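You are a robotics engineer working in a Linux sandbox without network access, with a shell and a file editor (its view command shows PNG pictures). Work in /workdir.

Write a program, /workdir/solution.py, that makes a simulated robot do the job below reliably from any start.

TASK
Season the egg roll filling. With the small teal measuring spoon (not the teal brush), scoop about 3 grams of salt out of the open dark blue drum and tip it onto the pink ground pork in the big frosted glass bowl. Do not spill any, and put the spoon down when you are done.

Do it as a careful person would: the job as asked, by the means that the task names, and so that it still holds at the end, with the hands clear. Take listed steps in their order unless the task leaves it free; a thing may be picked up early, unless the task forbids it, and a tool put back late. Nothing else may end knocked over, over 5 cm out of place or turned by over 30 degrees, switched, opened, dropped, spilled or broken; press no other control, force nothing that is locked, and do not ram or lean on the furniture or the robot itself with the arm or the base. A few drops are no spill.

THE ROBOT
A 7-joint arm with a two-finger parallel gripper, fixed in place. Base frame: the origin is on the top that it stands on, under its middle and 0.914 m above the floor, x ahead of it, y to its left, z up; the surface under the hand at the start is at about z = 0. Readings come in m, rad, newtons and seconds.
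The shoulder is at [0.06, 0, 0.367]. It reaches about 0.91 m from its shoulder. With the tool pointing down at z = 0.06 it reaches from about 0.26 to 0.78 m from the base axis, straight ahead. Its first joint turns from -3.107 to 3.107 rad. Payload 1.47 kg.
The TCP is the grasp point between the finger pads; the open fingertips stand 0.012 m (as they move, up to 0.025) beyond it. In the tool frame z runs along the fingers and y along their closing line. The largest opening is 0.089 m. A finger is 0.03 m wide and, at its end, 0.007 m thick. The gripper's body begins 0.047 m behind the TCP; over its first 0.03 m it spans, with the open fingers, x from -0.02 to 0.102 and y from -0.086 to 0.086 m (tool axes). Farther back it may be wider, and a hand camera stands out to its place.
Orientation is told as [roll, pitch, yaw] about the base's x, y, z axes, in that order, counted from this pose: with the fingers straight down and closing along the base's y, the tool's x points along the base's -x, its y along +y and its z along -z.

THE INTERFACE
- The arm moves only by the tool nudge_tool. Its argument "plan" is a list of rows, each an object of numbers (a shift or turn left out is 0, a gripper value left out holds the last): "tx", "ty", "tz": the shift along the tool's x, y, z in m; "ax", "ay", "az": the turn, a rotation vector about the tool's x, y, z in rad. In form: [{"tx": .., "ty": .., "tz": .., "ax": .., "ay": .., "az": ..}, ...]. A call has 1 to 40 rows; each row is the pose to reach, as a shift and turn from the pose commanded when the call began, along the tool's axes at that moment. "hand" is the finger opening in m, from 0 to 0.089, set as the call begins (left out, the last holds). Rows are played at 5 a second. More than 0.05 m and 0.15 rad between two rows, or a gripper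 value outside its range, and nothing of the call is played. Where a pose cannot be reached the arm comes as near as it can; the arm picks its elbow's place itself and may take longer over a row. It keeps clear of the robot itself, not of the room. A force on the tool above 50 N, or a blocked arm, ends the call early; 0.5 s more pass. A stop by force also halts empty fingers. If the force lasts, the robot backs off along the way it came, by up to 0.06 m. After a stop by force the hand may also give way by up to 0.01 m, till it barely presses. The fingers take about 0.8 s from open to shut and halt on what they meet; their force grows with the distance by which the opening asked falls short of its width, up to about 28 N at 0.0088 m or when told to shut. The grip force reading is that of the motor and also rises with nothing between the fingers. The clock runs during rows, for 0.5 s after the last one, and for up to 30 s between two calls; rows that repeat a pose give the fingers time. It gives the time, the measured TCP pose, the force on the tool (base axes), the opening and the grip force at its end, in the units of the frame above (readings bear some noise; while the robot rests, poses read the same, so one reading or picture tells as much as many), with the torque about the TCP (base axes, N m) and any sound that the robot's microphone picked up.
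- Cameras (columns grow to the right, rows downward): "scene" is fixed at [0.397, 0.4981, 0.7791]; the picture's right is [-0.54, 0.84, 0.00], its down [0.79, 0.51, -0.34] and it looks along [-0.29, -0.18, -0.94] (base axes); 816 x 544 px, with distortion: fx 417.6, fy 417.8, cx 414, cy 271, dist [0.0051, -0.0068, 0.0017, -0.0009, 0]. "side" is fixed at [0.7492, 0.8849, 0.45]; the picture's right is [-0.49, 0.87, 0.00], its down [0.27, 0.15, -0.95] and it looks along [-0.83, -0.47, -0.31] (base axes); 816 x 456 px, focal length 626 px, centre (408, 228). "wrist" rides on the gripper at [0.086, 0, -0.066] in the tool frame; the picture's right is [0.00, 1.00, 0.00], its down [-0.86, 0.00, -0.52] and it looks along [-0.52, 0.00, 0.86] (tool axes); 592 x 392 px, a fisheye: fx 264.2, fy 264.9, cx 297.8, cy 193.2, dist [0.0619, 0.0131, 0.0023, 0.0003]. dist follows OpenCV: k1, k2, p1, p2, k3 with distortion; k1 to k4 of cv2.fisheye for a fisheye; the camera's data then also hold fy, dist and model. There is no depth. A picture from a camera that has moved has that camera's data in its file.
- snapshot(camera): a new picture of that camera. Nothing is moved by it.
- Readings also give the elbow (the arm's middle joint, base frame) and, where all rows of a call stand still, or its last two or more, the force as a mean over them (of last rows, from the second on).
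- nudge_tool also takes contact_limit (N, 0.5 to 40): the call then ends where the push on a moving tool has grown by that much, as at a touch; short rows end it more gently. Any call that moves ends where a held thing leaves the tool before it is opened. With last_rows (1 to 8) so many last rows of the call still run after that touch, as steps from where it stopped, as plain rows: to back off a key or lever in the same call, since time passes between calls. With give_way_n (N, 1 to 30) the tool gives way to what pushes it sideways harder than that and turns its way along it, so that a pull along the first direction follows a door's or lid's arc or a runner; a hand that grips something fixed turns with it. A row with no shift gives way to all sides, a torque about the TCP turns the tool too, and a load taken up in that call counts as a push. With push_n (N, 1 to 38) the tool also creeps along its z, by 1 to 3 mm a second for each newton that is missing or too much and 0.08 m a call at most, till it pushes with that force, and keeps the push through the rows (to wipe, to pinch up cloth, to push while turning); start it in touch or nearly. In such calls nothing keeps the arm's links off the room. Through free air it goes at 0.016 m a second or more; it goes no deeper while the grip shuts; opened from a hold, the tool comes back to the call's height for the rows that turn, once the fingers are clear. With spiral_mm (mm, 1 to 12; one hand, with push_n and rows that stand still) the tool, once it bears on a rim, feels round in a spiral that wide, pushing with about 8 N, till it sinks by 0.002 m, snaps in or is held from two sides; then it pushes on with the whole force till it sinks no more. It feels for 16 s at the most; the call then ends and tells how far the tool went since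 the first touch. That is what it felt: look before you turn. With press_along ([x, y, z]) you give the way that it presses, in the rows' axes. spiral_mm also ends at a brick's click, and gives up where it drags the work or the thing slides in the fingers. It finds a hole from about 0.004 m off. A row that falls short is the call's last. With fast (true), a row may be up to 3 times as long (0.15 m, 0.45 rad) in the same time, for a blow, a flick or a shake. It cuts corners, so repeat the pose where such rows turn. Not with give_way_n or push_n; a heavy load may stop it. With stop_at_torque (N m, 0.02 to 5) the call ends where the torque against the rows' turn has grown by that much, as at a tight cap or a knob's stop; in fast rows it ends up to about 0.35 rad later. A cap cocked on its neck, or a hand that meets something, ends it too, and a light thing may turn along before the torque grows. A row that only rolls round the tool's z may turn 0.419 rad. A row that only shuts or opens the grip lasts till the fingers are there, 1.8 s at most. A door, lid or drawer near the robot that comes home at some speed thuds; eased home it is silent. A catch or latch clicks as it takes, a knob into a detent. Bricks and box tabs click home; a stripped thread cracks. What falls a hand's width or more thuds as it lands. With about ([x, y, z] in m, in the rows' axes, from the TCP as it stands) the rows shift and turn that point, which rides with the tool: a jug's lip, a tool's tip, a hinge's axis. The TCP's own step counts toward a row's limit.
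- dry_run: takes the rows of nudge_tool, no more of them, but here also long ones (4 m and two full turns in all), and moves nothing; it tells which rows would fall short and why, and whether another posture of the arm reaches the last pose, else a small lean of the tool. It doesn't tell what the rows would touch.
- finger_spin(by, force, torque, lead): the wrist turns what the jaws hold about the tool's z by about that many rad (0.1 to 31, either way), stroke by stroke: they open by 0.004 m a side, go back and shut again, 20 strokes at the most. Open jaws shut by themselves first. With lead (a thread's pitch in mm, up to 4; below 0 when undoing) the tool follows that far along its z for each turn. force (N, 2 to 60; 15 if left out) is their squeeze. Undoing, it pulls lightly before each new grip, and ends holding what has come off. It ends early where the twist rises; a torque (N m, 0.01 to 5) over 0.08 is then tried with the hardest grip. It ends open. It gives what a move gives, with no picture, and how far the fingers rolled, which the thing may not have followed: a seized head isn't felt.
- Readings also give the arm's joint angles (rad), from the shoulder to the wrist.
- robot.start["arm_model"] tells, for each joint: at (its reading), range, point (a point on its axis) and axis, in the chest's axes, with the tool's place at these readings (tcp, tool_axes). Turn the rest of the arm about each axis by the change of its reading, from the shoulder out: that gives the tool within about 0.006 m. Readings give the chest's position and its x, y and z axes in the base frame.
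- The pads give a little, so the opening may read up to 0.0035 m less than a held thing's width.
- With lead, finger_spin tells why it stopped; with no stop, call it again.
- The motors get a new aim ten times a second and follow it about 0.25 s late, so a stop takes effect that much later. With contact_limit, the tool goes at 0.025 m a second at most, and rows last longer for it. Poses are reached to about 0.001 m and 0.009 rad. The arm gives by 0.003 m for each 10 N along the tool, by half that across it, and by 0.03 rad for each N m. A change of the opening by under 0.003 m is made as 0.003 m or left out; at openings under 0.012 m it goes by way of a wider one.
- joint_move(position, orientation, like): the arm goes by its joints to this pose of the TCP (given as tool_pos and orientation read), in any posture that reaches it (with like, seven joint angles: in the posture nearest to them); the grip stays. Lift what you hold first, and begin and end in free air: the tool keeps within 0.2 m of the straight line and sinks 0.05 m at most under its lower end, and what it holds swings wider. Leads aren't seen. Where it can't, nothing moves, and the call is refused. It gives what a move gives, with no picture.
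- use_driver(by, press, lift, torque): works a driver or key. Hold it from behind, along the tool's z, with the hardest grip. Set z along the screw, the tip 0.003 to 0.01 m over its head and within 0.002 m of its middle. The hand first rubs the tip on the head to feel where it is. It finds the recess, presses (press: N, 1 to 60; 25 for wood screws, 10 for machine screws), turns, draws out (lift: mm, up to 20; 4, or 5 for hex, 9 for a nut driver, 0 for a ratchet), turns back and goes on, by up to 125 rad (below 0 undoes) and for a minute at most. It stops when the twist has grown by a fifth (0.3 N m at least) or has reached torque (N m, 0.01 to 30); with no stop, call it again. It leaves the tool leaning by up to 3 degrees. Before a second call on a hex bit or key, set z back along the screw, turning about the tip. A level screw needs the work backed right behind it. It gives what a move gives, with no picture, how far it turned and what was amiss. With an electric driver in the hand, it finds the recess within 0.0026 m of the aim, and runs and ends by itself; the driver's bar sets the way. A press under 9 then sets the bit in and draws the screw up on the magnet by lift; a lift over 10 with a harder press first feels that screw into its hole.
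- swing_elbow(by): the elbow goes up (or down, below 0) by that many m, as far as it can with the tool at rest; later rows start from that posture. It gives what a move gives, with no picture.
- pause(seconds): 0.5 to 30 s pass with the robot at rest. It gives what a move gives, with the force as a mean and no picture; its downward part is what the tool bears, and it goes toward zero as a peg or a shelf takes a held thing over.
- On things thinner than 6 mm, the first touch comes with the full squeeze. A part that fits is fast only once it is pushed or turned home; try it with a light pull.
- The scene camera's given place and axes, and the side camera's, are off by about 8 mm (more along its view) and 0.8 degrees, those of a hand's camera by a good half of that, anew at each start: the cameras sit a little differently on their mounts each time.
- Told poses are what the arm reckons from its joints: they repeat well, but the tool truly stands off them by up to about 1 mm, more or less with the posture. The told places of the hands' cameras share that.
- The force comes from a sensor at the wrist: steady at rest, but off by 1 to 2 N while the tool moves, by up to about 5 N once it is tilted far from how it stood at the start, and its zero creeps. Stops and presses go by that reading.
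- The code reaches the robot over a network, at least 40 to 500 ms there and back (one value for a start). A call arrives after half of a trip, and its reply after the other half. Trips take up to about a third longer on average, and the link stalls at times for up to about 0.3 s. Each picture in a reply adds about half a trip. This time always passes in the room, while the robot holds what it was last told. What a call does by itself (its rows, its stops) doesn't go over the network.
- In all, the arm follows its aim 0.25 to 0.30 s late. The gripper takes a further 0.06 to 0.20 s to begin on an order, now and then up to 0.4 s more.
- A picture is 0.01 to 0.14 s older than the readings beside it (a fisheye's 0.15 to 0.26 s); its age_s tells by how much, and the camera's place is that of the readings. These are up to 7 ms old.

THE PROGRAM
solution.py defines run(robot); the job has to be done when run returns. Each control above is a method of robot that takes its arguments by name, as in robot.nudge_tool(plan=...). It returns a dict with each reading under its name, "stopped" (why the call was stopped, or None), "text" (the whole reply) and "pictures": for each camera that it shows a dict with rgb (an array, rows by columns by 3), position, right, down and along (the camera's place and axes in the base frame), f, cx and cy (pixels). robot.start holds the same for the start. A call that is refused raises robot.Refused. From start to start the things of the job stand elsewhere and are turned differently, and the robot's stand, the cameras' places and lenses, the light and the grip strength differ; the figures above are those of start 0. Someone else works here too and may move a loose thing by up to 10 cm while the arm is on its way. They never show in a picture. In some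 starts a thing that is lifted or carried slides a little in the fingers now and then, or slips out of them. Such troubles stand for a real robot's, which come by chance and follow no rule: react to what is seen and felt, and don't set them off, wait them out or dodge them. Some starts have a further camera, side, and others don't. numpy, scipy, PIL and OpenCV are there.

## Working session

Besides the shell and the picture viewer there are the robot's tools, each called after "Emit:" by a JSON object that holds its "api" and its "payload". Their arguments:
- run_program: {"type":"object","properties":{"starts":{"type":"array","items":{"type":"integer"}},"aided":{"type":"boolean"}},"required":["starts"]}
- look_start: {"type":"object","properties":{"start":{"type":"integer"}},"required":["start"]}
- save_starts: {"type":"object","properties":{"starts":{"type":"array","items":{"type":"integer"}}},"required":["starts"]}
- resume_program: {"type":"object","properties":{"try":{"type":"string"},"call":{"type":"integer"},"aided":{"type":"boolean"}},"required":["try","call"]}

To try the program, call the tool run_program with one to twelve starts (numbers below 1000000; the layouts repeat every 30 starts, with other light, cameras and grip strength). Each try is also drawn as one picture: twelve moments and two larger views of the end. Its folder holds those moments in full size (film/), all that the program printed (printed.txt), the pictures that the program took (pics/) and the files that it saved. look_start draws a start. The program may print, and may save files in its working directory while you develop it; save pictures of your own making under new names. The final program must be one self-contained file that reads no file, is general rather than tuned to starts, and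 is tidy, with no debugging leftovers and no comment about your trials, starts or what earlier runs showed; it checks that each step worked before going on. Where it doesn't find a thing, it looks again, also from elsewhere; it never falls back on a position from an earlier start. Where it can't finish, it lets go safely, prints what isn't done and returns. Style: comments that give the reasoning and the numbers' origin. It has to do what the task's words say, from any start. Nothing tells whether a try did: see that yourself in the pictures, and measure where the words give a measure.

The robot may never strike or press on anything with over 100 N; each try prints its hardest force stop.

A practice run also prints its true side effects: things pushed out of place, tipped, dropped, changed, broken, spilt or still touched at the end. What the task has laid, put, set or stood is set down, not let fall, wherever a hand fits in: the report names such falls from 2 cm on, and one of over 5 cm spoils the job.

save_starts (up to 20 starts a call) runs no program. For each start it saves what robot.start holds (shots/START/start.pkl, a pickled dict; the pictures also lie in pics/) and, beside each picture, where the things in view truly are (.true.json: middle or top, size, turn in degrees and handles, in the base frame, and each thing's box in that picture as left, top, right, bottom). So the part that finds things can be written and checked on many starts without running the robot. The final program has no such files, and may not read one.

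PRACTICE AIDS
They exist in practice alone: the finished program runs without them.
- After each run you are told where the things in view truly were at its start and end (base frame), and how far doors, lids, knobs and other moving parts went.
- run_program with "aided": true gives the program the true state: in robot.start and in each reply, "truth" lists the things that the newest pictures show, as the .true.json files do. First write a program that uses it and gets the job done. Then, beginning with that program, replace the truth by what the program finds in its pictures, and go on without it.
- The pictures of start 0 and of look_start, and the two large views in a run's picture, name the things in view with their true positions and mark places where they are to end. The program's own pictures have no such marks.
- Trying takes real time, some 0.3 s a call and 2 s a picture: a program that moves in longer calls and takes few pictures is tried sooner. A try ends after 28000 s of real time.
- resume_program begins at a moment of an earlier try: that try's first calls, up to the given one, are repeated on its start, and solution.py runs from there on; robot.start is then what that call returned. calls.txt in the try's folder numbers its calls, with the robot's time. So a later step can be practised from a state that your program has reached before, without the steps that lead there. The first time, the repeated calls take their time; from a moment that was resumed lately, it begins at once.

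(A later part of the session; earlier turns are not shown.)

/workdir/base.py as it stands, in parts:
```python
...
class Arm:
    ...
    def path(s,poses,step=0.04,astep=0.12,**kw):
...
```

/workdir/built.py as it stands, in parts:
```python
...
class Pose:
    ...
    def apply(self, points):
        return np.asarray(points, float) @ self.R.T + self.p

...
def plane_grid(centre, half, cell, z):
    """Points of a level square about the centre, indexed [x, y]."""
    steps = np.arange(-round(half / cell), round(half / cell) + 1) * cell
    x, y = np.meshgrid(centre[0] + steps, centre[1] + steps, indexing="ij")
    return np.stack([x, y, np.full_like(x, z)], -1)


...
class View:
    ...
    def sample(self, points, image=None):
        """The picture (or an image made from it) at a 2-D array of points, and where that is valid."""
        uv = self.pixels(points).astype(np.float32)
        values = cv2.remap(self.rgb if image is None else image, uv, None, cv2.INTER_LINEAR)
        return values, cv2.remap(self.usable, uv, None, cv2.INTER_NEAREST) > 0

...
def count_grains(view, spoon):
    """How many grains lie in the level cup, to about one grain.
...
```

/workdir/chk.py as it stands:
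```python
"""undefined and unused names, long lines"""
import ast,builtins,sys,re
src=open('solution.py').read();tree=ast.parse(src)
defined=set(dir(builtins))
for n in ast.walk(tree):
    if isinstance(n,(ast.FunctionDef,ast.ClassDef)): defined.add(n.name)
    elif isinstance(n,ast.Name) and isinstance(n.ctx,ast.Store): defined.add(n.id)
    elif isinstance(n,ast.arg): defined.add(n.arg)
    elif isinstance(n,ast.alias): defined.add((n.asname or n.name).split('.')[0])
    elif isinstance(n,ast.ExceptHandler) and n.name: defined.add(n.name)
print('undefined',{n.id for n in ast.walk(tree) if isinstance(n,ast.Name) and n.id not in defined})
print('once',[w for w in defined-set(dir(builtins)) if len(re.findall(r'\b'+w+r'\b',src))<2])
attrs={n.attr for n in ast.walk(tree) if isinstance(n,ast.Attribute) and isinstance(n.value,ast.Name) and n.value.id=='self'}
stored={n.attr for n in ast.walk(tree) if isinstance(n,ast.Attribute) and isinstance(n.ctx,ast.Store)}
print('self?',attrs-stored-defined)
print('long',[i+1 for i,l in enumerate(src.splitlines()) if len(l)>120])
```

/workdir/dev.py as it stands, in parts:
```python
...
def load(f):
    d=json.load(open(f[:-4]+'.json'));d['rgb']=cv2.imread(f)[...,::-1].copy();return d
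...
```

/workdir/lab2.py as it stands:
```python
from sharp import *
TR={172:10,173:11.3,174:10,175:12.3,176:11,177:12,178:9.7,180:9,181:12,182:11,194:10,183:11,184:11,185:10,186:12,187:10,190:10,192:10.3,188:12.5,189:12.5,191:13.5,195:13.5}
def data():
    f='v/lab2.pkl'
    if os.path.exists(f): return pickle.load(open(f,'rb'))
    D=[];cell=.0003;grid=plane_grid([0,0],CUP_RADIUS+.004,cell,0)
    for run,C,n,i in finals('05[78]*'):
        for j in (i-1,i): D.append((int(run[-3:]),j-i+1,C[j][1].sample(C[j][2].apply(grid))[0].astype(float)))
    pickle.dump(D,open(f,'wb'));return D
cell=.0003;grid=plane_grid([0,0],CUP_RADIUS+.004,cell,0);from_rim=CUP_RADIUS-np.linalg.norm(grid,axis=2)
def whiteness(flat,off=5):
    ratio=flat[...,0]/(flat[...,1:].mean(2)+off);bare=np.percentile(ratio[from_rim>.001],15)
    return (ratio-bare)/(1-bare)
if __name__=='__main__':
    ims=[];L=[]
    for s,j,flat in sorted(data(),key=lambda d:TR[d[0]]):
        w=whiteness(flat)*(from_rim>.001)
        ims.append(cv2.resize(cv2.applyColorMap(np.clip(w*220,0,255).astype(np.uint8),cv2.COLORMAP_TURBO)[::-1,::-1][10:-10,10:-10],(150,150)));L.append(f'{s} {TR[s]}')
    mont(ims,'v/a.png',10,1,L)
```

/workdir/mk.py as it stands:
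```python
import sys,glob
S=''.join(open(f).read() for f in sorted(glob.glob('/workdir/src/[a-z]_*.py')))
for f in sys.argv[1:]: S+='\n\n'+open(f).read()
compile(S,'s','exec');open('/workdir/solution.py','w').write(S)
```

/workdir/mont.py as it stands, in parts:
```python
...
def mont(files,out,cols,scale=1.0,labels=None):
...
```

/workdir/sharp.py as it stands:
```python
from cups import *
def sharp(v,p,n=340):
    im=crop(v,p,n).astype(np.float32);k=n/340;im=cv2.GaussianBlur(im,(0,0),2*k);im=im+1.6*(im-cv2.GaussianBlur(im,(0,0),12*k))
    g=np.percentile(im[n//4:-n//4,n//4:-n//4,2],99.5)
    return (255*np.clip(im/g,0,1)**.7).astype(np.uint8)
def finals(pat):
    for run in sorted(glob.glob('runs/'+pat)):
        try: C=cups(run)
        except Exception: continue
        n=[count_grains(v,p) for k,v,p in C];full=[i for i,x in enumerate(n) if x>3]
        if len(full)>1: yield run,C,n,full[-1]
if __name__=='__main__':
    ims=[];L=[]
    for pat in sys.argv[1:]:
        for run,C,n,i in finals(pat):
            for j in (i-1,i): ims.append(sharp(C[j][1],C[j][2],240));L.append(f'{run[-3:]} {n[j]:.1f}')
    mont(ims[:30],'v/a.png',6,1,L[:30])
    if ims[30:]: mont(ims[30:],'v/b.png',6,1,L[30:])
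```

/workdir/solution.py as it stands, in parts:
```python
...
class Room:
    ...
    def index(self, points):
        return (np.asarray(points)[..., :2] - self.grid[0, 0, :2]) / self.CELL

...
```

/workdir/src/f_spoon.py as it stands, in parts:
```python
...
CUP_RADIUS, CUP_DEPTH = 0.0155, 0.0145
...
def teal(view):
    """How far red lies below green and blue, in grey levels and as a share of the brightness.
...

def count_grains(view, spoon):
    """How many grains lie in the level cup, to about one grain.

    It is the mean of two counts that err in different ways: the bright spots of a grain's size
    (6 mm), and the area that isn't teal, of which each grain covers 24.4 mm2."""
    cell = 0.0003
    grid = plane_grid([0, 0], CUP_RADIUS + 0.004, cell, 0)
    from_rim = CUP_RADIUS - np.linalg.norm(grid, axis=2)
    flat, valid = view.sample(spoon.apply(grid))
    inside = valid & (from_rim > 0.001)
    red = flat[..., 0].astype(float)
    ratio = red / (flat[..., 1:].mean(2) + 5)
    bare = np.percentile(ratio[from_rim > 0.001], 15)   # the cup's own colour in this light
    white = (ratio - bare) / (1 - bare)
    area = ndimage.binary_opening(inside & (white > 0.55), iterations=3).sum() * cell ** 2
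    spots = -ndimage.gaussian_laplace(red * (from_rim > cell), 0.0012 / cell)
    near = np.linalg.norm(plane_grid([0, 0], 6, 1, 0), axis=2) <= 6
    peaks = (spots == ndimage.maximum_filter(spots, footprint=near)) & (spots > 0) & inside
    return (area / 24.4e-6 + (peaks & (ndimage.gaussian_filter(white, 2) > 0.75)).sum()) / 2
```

```bash
cd /workdir && cat src/a_head.py src/i_job.py | sed -n 420,700p
```

```text
            return rotated(self.plans_for(planner.grasps(self.spoon, choices)), skip)

        plan = self.begin(plan for plan in grasps(self.planner, ANY_GRASPS) if plan.merit > -0.2)
        if plan is None:
            slides = self.plans_for(self.planner.slides(self.spoon, ANY_GRASPS[::3]))
            if plan := self.begin(rotated(slides, skip)):
                return self.slide(plan)
        for daring in (0.003, 0.006):   # the last resort: stereo makes things about 5 mm fatter than they are
            plan = plan or self.begin(grasps(Planner(self.arm.model, self.room, daring), ANY_GRASPS + CUP_GRASPS))
        if plan is None:
            raise Trouble("the hand can't get at the spoon")
        self.tried.append((plan.task.note.azimuth, plan.task.note.lean))
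        if self.pick(plan):
            if is_raised(self.spoon):
                self.spoon = self.spoon.at_height(CUP_DEPTH)
                self.rise()
                self.settle()
            self.put_down(self.choices)

    def renew_grasp(self):
        """Lays the spoon down and takes it anew if it has slid far in the fingers. Gives whether it did.

        The handle tapers towards the cup, so a slide brings the cup nearer, and 25 mm from it the
        spoon is hardly held. With 60 mm, there is enough handle left for the way to the bowl. The
        salt goes back into the drum first, as it would spill if the new grasp failed."""
        if -self.hold.inv().apply(pad_corner(HELD_GAP))[0] > 0.06:
            return False
        self.return_salt()
        self.put_down(self.choices)
        self.find_spoon_again()
        self.take_spoon()
        return True

    # -- the salt

    def weigh(self):
        """Grams of salt in the level cup, as counted in a new picture."""
        self.check_spoon_in_hand()
        self.load = GRAIN * count_grains(self.view, self.arm.pose @ self.hold)
        return self.load

    def look_past_spoon(self):
        """A picture with the fingers and the held spoon masked, as its cup would pass for a rim."""
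        view = self.look()
        solids = finger_parts(self.arm.gap) + np.split(self.hold.apply(OUTLINE), [len(CUP_OUTLINE)])
        view.hide([self.arm.pose.apply(solid) for solid in solids], 5)
        return view

    def follow(self, place, radius, top):
        """From over a vessel: how far it stands from the place where it was, as someone may have moved it.

        From low down little of the rim is in sight, which is enough to confirm its place only. A new
        place is measured with more pictures from high up, where the hand hides less."""
        self.check_spoon_in_hand()
        seen, _ = rim_near([self.view], place, radius, top, 0.11)   # it may have been moved by 0.1 m
        if apart(seen, place) < 0.007:
            return seen - place
        views = [self.look_past_spoon()]
        self.rise()
        high = self.arm.pose
        for aside in ((0, 0.08, 0), (-0.13, 0.07, 0), (-0.13, -0.07, 0), (0, -0.08, 0)):
            pose = high.shifted(spoon_axes(tool_azimuth(high)) @ aside)
            if self.arm.can_follow([pose]):
                self.go([pose], step=CARRY)
                views.append(self.look_past_spoon())
        seen, fit = rim_near(views, place, radius, top, 0.11)
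        if fit < 0.35:
            raise Trouble("the drum or the bowl is no longer where it was")
        return seen - place

    def tips_on_pork(self):
        return self.planner.tips(level(self.pork, BOWL_TOP + 0.03), 0.28, self.hold)

    def tips_in_drum(self):
        return self.planner.tips(level(self.drum, DRUM_TOP + 0.027), 0.2, self.hold)

    def tipping_allowed(self, scoops):
        """Those of the plans to scoop after which the arm can tip the cup out on the pork: its posture
        can't be changed once there is salt. Several ways to that, and to tip it back, come first."""
        tips, narrow = (self.tips_on_pork(), self.tips_in_drum()), []
        for plan in scoops[:24]:
            onward, back = (len(self.planner.by_transit(tasks, plan.task.poses[-1], plan.end, HELD_GAP, self.hold))
                            for tasks in tips)
            if min(onward, back) >= 3:
                yield plan
            elif onward:
                narrow.append((onward * (back + 0.1), plan))
        yield from (plan for _, plan in sorted(narrow, key=lambda pair: -pair[0]))

    def begin_scoop(self):
        for _ in range(2):   # a swing that fails half way leaves the arm elsewhere
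            scoops = self.plans_for(self.planner.scoops(self.drum, self.salt, self.hold, self.furrows))
            # A stroke that takes the wrist through its straight posture may spin the joints beside it.
            scoops.sort(key=lambda plan: effort(plan) + 0.25 * (plan.end[5] < 0.35))
            if plan := self.begin(self.tipping_allowed(scoops)):
                return plan
        raise Trouble("found no way to scoop")

    def go_to_drum(self):
        """Brings the spoon over the drum, wherever that stands now. Gives the azimuth and dip of the strokes."""
        plan = self.begin_scoop()
        shift = self.follow(self.drum, DRUM_RADIUS, DRUM_TOP)
        self.room.carry_over(self.drum, self.drum + shift, DRUM_RADIUS)
        self.drum = self.drum + shift
        if not self.arm.is_at(plan.task.poses[0]):   # it has gone up to look for the drum
            self.settle()
            plan = self.begin_scoop()
        return plan.task.note

    def turn_over(self, plan):
        """From the start of a tipping plan: turns the cup over and back. Gives whether it is empty."""
        poses = plan.task.poses
        for shake in (0.0, 0.006, 0.012):
            stopped = self.arm.move(poses[1:] + [poses[-1].shifted(z * shake * UP) for z in (1, 0, 1, 0, 0)],
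                                    step=0.018, turn_step=0.13)
            self.check_hold(stopped)
            reached = np.argmin([np.linalg.norm(turn_vector(pose.R.T @ self.arm.pose.R)) for pose in poses])
            self.go(poses[:max(reached, 1)][::-1], step=0.025, turn_step=0.13)
            if self.weigh() < EMPTY:
                return True
            if reached < len(poses) - 1:
                break
        return False

    def empty_cup(self, tips, check=None):
        """Tips the salt out by one of the plans that tips makes; if some stays, by another."""
        failed = 0
        for _ in range(5):
            plan = self.begin(rotated(self.plans_for(tips()), 2 * failed))
            if plan is None:
                break
            if (check is None or check(plan)) and self.arm.can_follow(plan.task.poses):
                if self.turn_over(plan):
                    return
                failed += 1
        raise Trouble("found no way to tip the salt out")

    def return_salt(self):
        if self.load >= EMPTY:
            self.empty_cup(self.tips_in_drum)

    def stroke(self, azimuth, dip):
        """Draws the cup through the salt and weighs it. Gives whether the stroke went through."""
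        poses = [spoon @ self.hold.inv() for spoon in scoop_path(self.drum, self.salt, azimuth, dip, self.dug)]
        self.load = WANTED   # it counts as full till it is weighed
        stopped = self.arm.move(poses, step=0.005, turn_step=0.08, contact_limit=2 * GUARD)
        self.check_hold(stopped)
        through = not stopped and self.arm.is_at(poses[-1], 0.008)
        if not through:
            self.go([self.arm.pose.shifted(0.05 * UP), poses[-1]], step=0.01)
        self.weigh()
        return through

    def measure_out(self):
        """Strokes through the salt, each time a little deeper, till the cup holds the amount.

        What is in the cup stays there in a stroke, and each mm more adds about 1 g; the strokes aim
        low, as salt is easier added than taken off. The amount is right within a grain and a quarter.
        After many setbacks two grains will do, since each further stroke risks a spill."""
        way, idle = None, 0
        for _ in range(50):
            if abs(self.load - WANTED) < GRAIN * min(1.25 + 0.12 * self.setbacks, 2):
                return
            if self.load > WANTED:
                self.return_salt()
                way, self.setbacks = None, self.setbacks + 1
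            if self.renew_grasp() or way is None:
                way = self.go_to_drum()
            before = self.load
            self.dug = min(self.dug + max(0.0009 * (WANTED - before - 0.4), 0.0003) + 0.0004 * idle, DEEPEST)
            through = self.stroke(*way)
            idle = idle + 1 if self.load < before + GRAIN else 0
            if not through:
                self.return_salt()   # without the nod, grains may perch on the lip
            if not through or self.dug == DEEPEST:
                self.furrows.append(way[0])
                way, idle, self.dug = None, 0, self.dug / 2   # the crater in the middle stays
        raise Trouble("could not measure out the salt")

    def sprinkle(self):
        """Carries the level spoon over the pork and empties it there."""
        looked = False

        def over_pork(plan):
            nonlocal looked
            if not looked:
                looked = True
                shift = self.follow(self.bowl, BOWL_RADIUS, BOWL_TOP)
                if np.linalg.norm(shift) > 0.007:
                    self.room.carry_over(self.bowl, self.bowl + shift, BOWL_RADIUS)
                    self.bowl, self.pork = self.bowl + shift, self.pork + shift
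                    self.settle()
            if not self.arm.is_at(plan.task.poses[0]):
                return False
            self.given = self.given or self.load
            return True

        self.empty_cup(self.tips_on_pork, over_pork)

    # -- the whole

    def work(self):
        """The job from where it stands, with the spoon lying at a known place."""
        self.take_spoon()
        if not self.given:
            self.measure_out()
        if self.load >= EMPTY:
            self.sprinkle()
        self.put_down()
        self.find_spoon_again()

    def let_go(self):
        """After a mishap: salt back into the drum, the spoon onto the counter, the hand clear."""
        with suppress(Exception):
            self.back_out()
        with suppress(Exception):
            if self.hold and not self.given:
                self.return_salt()
        with suppress(Exception):
            if self.hold:
                self.put_down()
        if self.hold:   # no way was found: lower it onto whatever is below
            self.arm.move([self.arm.pose.at_height(0.0)], step=0.005, contact_limit=3)
            self.part_with_spoon()
            self.arm.set_gap(self.arm.gap + SPARE_GAP)
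        self.way_out = None
        with suppress(Exception):
            self.rise()

    def season(self):
        """Does the job, and takes it up again after mishaps. Gives whether it got to the end.

        A lost spoon is looked for. After other trouble the map is in doubt, so it is made anew."""
        take_stock, surveys = self.survey, 0
        for _ in range(16):
            try:
                take_stock()
                self.work()
                self.rise()
                return True
            except Lost as lost:
                print(f"Mishap: {lost}.")
                take_stock = self.find_spoon_again
            except Exception as trouble:   # also a refused call, or pictures that nothing can be made of
                print(f"Mishap: {trouble}.")
                take_stock, surveys = self.survey, surveys + 1
                if surveys == 6:
                    break
                self.let_go()
        self.let_go()
        return False


def run(robot):
    job = Job(robot)
    if job.season():
        print(f"About {job.given:.1f} g of salt are on the pork, and the spoon is put down.")
    elif job.given:
        print("Not done: the salt is tipped on the pork, but the spoon isn't known to be put down properly.")
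    else:
        print("Not done: no salt has been put on the pork.")
```

```bash
cd /workdir && ls v/C*.pkl | wc -l && ls v/C*.pkl | sed 's/.*\/C//' | cut -c1-3 | sort | uniq -c | tr '\n' ' ' && cat lab.py | head -30 && cat > y5.py <<'EOF'
from lab2 import *
# all saved cup crops
f='v/allcups.pkl'
if os.path.exists(f): A=pickle.load(open(f,'rb'))
else:
    A=[]
    for p in sorted(glob.glob('v/C0[45]*.pkl')):
        for k,v,sp in pickle.load(open(p,'rb')):
            flat,valid=v.sample(sp.apply(grid))
            A.append((os.path.basename(p)[1:-4],k,flat.astype(np.uint8),count_grains(v,sp)))
    pickle.dump(A,open(f,'wb'))
def new(flat,floor=.75):
    flat=flat.astype(float)
    w=whiteness(flat,0.01);pl=np.percentile(w[from_rim>.003],92)
    return ndimage.binary_opening((from_rim>.001)&(w>.55*max(pl,floor)),iterations=3).sum()*cell**2/24.4e-6,pl
if __name__=='__main__':
    R=np.array([(old,)+new(fl) for r,k,fl,old in A])
    print(len(R))
    for lo,hi in ((0,.6),(.6,1.3),(1.3,3),(3,5),(5,7),(7,9),(9,10),(10,11),(11,12),(12,14),(14,30)):
        m=(R[:,0]>=lo)&(R[:,0]<hi)
        if m.any(): print(lo,hi,m.sum(),'old',R[m,0].mean().round(2),'new',np.percentile(R[m,1],[0,10,50,90,100]).round(2),'plateau',np.percentile(R[m,2],[0,10,50,90,100]).round(2))
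EOF
timeout 560 python y5.py
```

```text
60
      1 015       1 016       2 017       4 019       4 022       2 032       4 037       1 038       4 041      12 047       1 050      12 057      12 058 from cups import *
S=pickle.load(open('v/S.pkl','rb'))
N=[6,7,11,12,15,10,10,10,13,13,13,15,15,15,7,8,8,10,7,10,10,6,8,8,8,8,8,8,8,9,9,11,11,11,11,11,11,7,9,9,9,9,9,9,9,7,9,9,8,10,10,13]
LAB=dict(zip(S,N))
for r,d in {'019_start53':{26:0,27:0,28:0},'019_start60':{17:0,18:0,19:0,20:2,21:2,22:2,41:0,42:0},'019_start68':{14:0,16:0,20:0},'019_start74':{17:0,19:0,20:2,21:3,22:3,23:3,24:3,25:4,26:5,27:5,34:0},'016_start45':{0:0,1:5,2:5,3:5},'017_start60':{19:0,31:0}}.items():
    for k,n in d.items(): LAB[('runs/'+r,k)]=n
exec(open('lab2.py').read()) if os.path.exists('lab2.py') else None
DATA=[(run,k,v,p,LAB[run,k]) for run in sorted({r for r,_ in LAB}) for k,v,p in cups(run) if (run,k) in LAB]
434
0 0.6 210 old 0.16 new [0.   0.19 1.16 2.26 9.48] plateau [0.15 0.27 0.36 0.45 0.5 ]
0.6 1.3 33 old 0.89 new [0.98 1.2  2.44 2.78 3.43] plateau [0.18 0.29 0.43 0.49 0.57]
1.3 3 4 old 2.03 new [1.74 2.15 3.29 4.8  5.36] plateau [0.19 0.29 0.63 0.75 0.76]
3 5 18 old 4.28 new [4.39 4.58 5.27 8.38 9.39] plateau [0.77 0.79 0.87 0.92 0.92]
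5 7 31 old 6.08 new [ 5.7   6.09  6.75  8.4  10.06] plateau [0.79 0.85 0.89 0.99 0.99]
7 9 41 old 8.24 new [ 7.62  8.19  9.21 10.2  11.02] plateau [0.85 0.88 0.93 0.99 1.04]
9 10 22 old 9.51 new [ 9.77  9.94 10.5  11.18 11.52] plateau [0.85 0.88 0.92 0.99 1.06]
10 11 31 old 10.51 new [ 9.72 10.69 11.71 12.43 13.08] plateau [0.89 0.92 0.98 1.03 1.04]
11 12 21 old 11.58 new [11.69 12.22 12.91 13.44 13.81] plateau [0.9  0.91 0.95 0.99 1.  ]
12 14 19 old 12.67 new [12.61 12.98 13.69 14.96 16.36] plateau [0.93 0.94 0.98 1.02 1.05]
14 30 4 old 15.03 new [15.2  15.36 16.62 19.37 20.17] plateau [0.96 0.96 0.99 1.02 1.04]
```

```bash
cd /workdir && cat > y6.py <<'EOF'
from y5 import *
D=data();y=np.array([TR[s] for s,j,f in D]);J=np.array([j for s,j,f in D])
E=[fl.astype(float) for r,k,fl,old in A if old<1.3]
def area(flat,off,th,floor,it=3,pc=92):
    w=whiteness(flat,off);pl=np.percentile(w[from_rim>.003],pc) if floor else 1
    return ndimage.binary_opening((from_rim>.001)&(w>th*max(pl,floor)),iterations=it).sum()*cell**2/24.4e-6
def peaks(flat):
    w=whiteness(flat,5);spots=-ndimage.gaussian_laplace(flat[...,0]*(from_rim>cell),.0012/cell)
    near=np.linalg.norm(plane_grid([0,0],6,1,0),axis=2)<=6
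    return ((spots==ndimage.maximum_filter(spots,footprint=near))&(spots>0)&(from_rim>.001)&(ndimage.gaussian_filter(w,2)>.75)).sum()
P=np.array([peaks(f) for s,j,f in D])
print('peaks',(P-y).mean().round(2),(P-y).std().round(2))
for off in (0.01,2,5):
  for th in (.55,.6,.65,.7):
    for floor in (0,.9):
        a=np.array([area(f,off,th,floor) for s,j,f in D]);e=np.array([area(f,off,th,floor) for f in E])
        k=y.sum()/a.sum();err=a*k-y
        m=(a*k*2+P*y.sum()/P.sum())/3-y
        print(off,th,floor,'mm2/grain',round(24.4/k,1),'sd',err.std().round(2),'drum',err[J==0].mean().round(2),err[J==0].std().round(2),'max',np.abs(err).max().round(1),'mix',m[J==0].std().round(2),'empty',np.percentile(e*k,[50,90,99,100]).round(2))
EOF
timeout 560 python y6.py
```

```text
peaks -0.64 1.27
0.01 0.55 0 mm2/grain 25.5 sd 0.94 drum -0.35 0.84 max 2.0 mix 0.9 empty [0.38 1.09 1.33 1.61]
0.01 0.55 0.9 mm2/grain 26.0 sd 0.82 drum -0.29 0.69 max 1.8 mix 0.82 empty [0.64 1.48 1.74 2.  ]
0.01 0.6 0 mm2/grain 24.3 sd 1.03 drum -0.37 0.93 max 2.2 mix 0.93 empty [0.16 0.77 1.06 1.31]
0.01 0.6 0.9 mm2/grain 24.9 sd 0.86 drum -0.29 0.72 max 2.0 mix 0.82 empty [0.42 1.18 1.44 1.74]
0.01 0.65 0 mm2/grain 22.9 sd 1.14 drum -0.4 1.04 max 2.5 mix 0.98 empty [0.   0.46 0.73 1.01]
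0.01 0.65 0.9 mm2/grain 23.7 sd 0.93 drum -0.32 0.77 max 2.1 mix 0.84 empty [0.24 0.9  1.18 1.46]
0.01 0.7 0 mm2/grain 21.3 sd 1.31 drum -0.47 1.21 max 2.9 mix 1.06 empty [0.   0.2  0.47 1.02]
0.01 0.7 0.9 mm2/grain 22.3 sd 0.98 drum -0.33 0.82 max 2.3 mix 0.85 empty [0.   0.61 0.91 1.17]
2 0.55 0 mm2/grain 25.0 sd 0.97 drum -0.36 0.87 max 2.1 mix 0.91 empty [0.35 1.09 1.31 1.55]
2 0.55 0.9 mm2/grain 25.7 sd 0.84 drum -0.3 0.72 max 1.8 mix 0.84 empty [0.61 1.46 1.71 1.96]
2 0.6 0 mm2/grain 23.7 sd 1.07 drum -0.4 0.97 max 2.4 mix 0.96 empty [0.12 0.74 1.03 1.18]
2 0.6 0.9 mm2/grain 24.6 sd 0.89 drum -0.32 0.75 max 2.0 mix 0.85 empty [0.4  1.15 1.41 1.67]
2 0.65 0 mm2/grain 22.3 sd 1.2 drum -0.44 1.1 max 2.7 mix 1.02 empty [0.   0.43 0.7  1.04]
2 0.65 0.9 mm2/grain 23.3 sd 0.95 drum -0.35 0.81 max 2.2 mix 0.87 empty [0.22 0.87 1.17 1.37]
2 0.7 0 mm2/grain 20.5 sd 1.45 drum -0.53 1.37 max 3.3 mix 1.17 empty [0.   0.19 0.46 1.  ]
2 0.7 0.9 mm2/grain 21.9 sd 1.02 drum -0.37 0.87 max 2.4 mix 0.88 empty [0.   0.57 0.87 1.12]
5 0.55 0 mm2/grain 24.3 sd 1.03 drum -0.39 0.92 max 2.3 mix 0.94 empty [0.31 1.01 1.26 1.46]
5 0.55 0.9 mm2/grain 25.3 sd 0.89 drum -0.34 0.77 max 1.9 mix 0.88 empty [0.57 1.42 1.67 1.83]
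5 0.6 0 mm2/grain 22.9 sd 1.15 drum -0.44 1.03 max 2.6 mix 1.0 empty [0.1  0.69 1.01 1.15]
5 0.6 0.9 mm2/grain 24.1 sd 0.94 drum -0.37 0.81 max 2.1 mix 0.89 empty [0.37 1.11 1.36 1.55]
5 0.65 0 mm2/grain 21.3 sd 1.34 drum -0.5 1.24 max 3.1 mix 1.11 empty [0.   0.38 0.65 1.06]
5 0.65 0.9 mm2/grain 22.9 sd 1.01 drum -0.4 0.88 max 2.3 mix 0.91 empty [0.17 0.81 1.13 1.21]
5 0.7 0 mm2/grain 19.4 sd 1.69 drum -0.64 1.65 max 4.2 mix 1.35 empty [0.   0.12 0.45 1.03]
5 0.7 0.9 mm2/grain 21.4 sd 1.12 drum -0.43 1.01 max 2.7 mix 0.97 empty [0.   0.52 0.81 1.11]
```

```bash
cd /workdir && cat > y7.py <<'EOF'
from y5 import *
from collections import Counter
def area(flat,off=2,th=.55,floor=.9,it=3,pc=92):
    w=whiteness(flat,off);pl=np.percentile(w[from_rim>.003],pc) if floor else 1
    return ndimage.binary_opening((from_rim>.001)&(w>th*max(pl,floor)),iterations=it).sum()*cell**2/25e-6
def peaks(flat,off=2):
    w=whiteness(flat,off);spots=-ndimage.gaussian_laplace(flat[...,0]*(from_rim>cell),.0012/cell)
    near=np.linalg.norm(plane_grid([0,0],6,1,0),axis=2)<=6
    return ((spots==ndimage.maximum_filter(spots,footprint=near))&(spots>0)&(from_rim>.001)&(ndimage.gaussian_filter(w,2)>.75)).sum()
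print(Counter(peaks(fl.astype(float)) for r,k,fl,old in A if old<1.3))
ims=[];L=[]
for r,k,fl,old in A:
    f=fl.astype(float);p=peaks(f)
    if 0<p<6 or 1.0<old<4:
        ims.append(cv2.resize(fl[::-1,::-1,::-1].copy(),(130,130)));L.append(f'{old:.1f} p{p} a{area(f):.1f}')
print(len(ims));mont(ims[:70],'v/a.png',10,1,L[:70])
EOF
timeout 560 python y7.py
```

```text
Counter({np.int64(0): 209, np.int64(1): 34})
61
```

View /workdir/v/a.png

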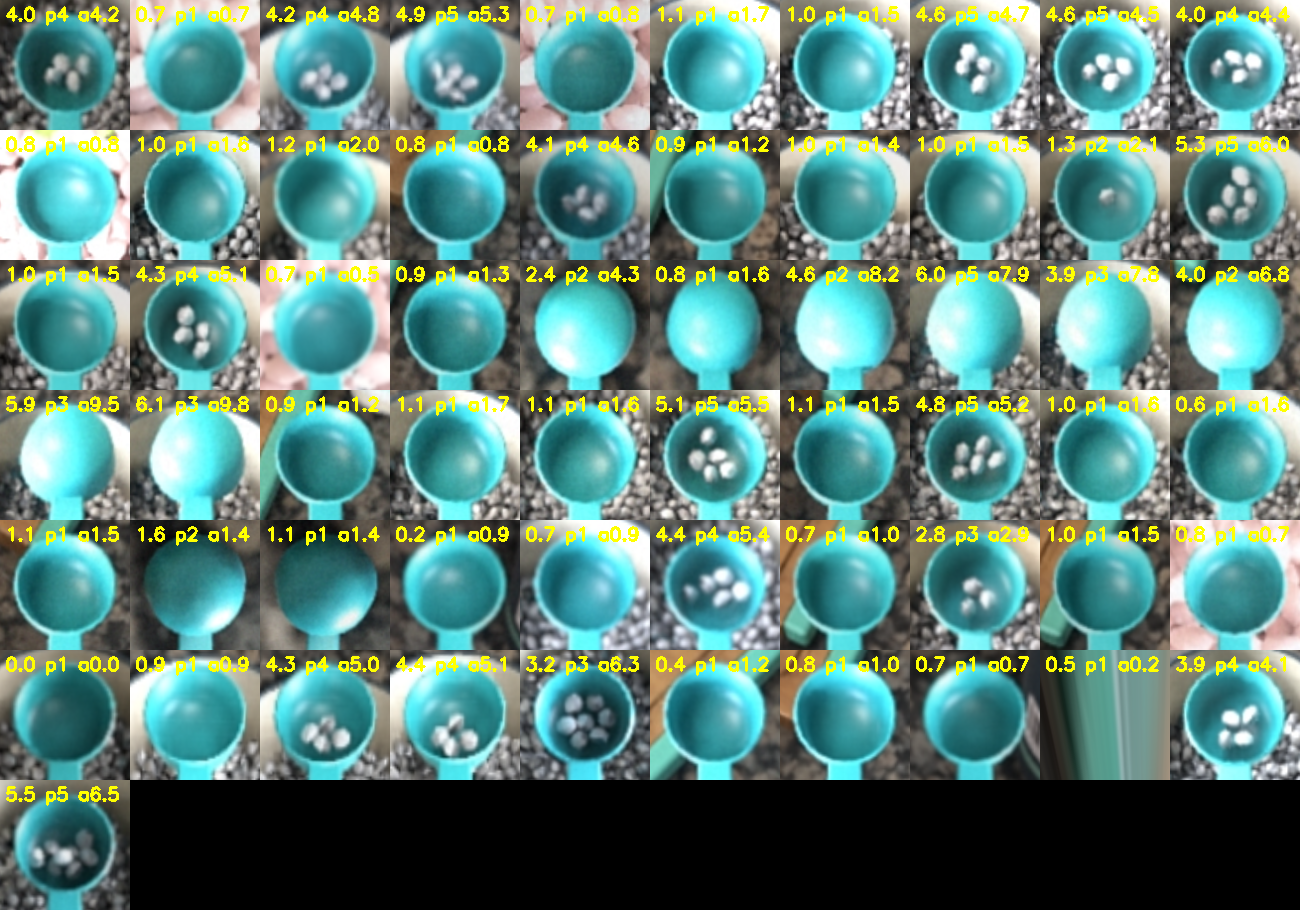

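```bash
cd /workdir && cp -r src src_bak10 && python - <<'EOF'
s=open('src/f_spoon.py').read()
i=s.index('def count_grains')
s=s[:i]+'''def count_grains(view, spoon):
    """How many grains lie in the level cup, to about one grain.

    In a heap, each covers 25 mm2 of the teal. A glint in the empty cup covers up to twice that,
    so a few grains are counted singly, as bright spots of their size (6 mm)."""
    cell = 0.0003
    grid = plane_grid([0, 0], CUP_RADIUS + 0.004, cell, 0)
    from_rim = CUP_RADIUS - np.linalg.norm(grid, axis=2)
    flat, valid = view.sample(spoon.apply(grid))
    inside = valid & (from_rim > 0.001)
    red = flat[..., 0].astype(float)
    ratio = red / (flat[..., 1:].mean(2) + 2)
    bare = np.percentile(ratio[from_rim > 0.001], 15)   # the cup's own colour in this light
    white = (ratio - bare) / (1 - bare)
    salt = max(np.percentile(white[from_rim > 0.003], 92), 0.9)   # the grains' colour, if there are some
    heap = ndimage.binary_opening(inside & (white > 0.55 * salt), iterations=3).sum() * cell ** 2 / 25e-6
    if heap > 3:
        return heap
    spots = -ndimage.gaussian_laplace(red * (from_rim > cell), 0.0012 / cell)
    near = np.linalg.norm(plane_grid([0, 0], 6, 1, 0), axis=2) <= 6
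    peaks = (spots == ndimage.maximum_filter(spots, footprint=near)) & (spots > 0) & inside
    return (peaks & (ndimage.gaussian_filter(white, 2) > 0.75)).sum()
'''
open('src/f_spoon.py','w').write(s)
EOF
python mk.py && python chk.py && python -c "import solution" && cat > y8.py <<'EOF'
from lab2 import *
import solution
from collections import Counter
e=[]
for run,C,n,i in finals('05[78]*'):
    s=int(run[-3:])
    if s in TR:
        e.append((n[i-1]-TR[s],n[i]-TR[s]));print(s,TR[s],np.round(n,1))
e=np.array(e);print(e.mean(0),e.std(0))
EOF
timeout 560 python y8.py; grep -n "def is_upside_down" -A16 src/f_spoon.py
```

```text
undefined set()
once ['__matmul__', 'run']
self? set()
long []
172 10 [ 0.   0.   0.   0.  10.6 11.7  0. ]
173 11.3 [ 0.   0.   1.   0.  12.8 13.5  0. ]
174 10 [ 0.   0.   0.   0.  14.5  1.   0.   5.4 10.2 11.9  0. ]
175 12.3 [ 0.   0.   0.  11.6 11.8  0. ]
176 11 [ 0.   1.   0.   7.8 12.   0.   0.   3.   8.1 11.1 12.3  0. ]
177 12 [ 0.   0.   0.   7.5  9.5 10.3 11.8 12.8  0. ]
178 9.7 [0.  0.  0.  0.  1.  0.  6.5 9.2 9.6 0. ]
180 9 [0.  0.  0.  0.  0.  7.5 8.8 9.8 1. ]
181 12 [ 0.   0.   1.   6.7  6.9  8.4  9.7 12.7 12.5  0. ]
182 11 [ 0.   0.   0.   9.5 10.  12.3 13.2  0. ]
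194 10 [ 0.   0.   1.   5.   5.1  9.2 10.9 10.2  0. ]
183 11 [ 0.   0.   0.   0.   8.7  9.8 12.1 11.9  0. ]
184 11 [ 0.   0.   0.   0.   0.   0.   6.3  9.8 10.1 11.3  0.   0.   0.   0.   0.   1. ]
185 10 [ 0.   0.   0.  14.3  0.   0.   8.4  9.6  9.8  0. ]
186 12 [ 0.   0.   0.   0.   6.5 11.6 12.8  0. ]
187 10 [ 0.   0.   0.   0.   1.   0.  10.5 11.4  0. ]
188 12.5 [ 0.   0.   1.   0.   8.6  8.8 12.4 13.   0. ]
189 12.5 [ 0.   0.   0.   6.4 11.6 13.4  0. ]
190 10 [ 0.   0.   0.   8.9  9.2 10.1 10.4  0. ]
191 13.5 [ 0.   0.   0.   9.6 10.9 12.5 12.9  0. ]
192 10.3 [ 1.   0.   0.   0.   0.   8.9 12.8  0.   0.   4.1  9.6  9.4  0. ]
195 13.5 [ 0.   0.   0.   0.   6.5 13.  13.4  0. ]
[0.0179 0.6456] [0.7254 0.8645]
144:def is_upside_down(view, spoon):
145-    """Whether the view shows the cup's dome, which is as bright as the handle and fades towards its edge.
146-
147-    The hollow side has a lip that is brighter than the wall within, by 6 % at least nearly all round."""
148-    def brightness(points):
149-        return view.sample(spoon.apply(points))[0][..., 1:].mean(2)
150-
151-    spokes = brightness(CUP_OUTLINE[:, None] * np.linspace(0.7, 1.06, 23)[:, None])
152-    lip = np.percentile((spokes / np.minimum.accumulate(spokes + 1, 1)).max(1), 25)
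153-    return lip < 1.045 and spokes[:, 0].mean() > 0.8 * brightness(plane_grid([-0.025, 0], 0.004, 0.001, 0)).mean()
154-
155-
156-def count_grains(view, spoon):
157-    """How many grains lie in the level cup, to about one grain.
158-
159-    In a heap, each covers 25 mm2 of the teal. A glint in the empty cup covers up to twice that,
160-    so a few grains are counted singly, as bright spots of their size (6 mm)."""
```

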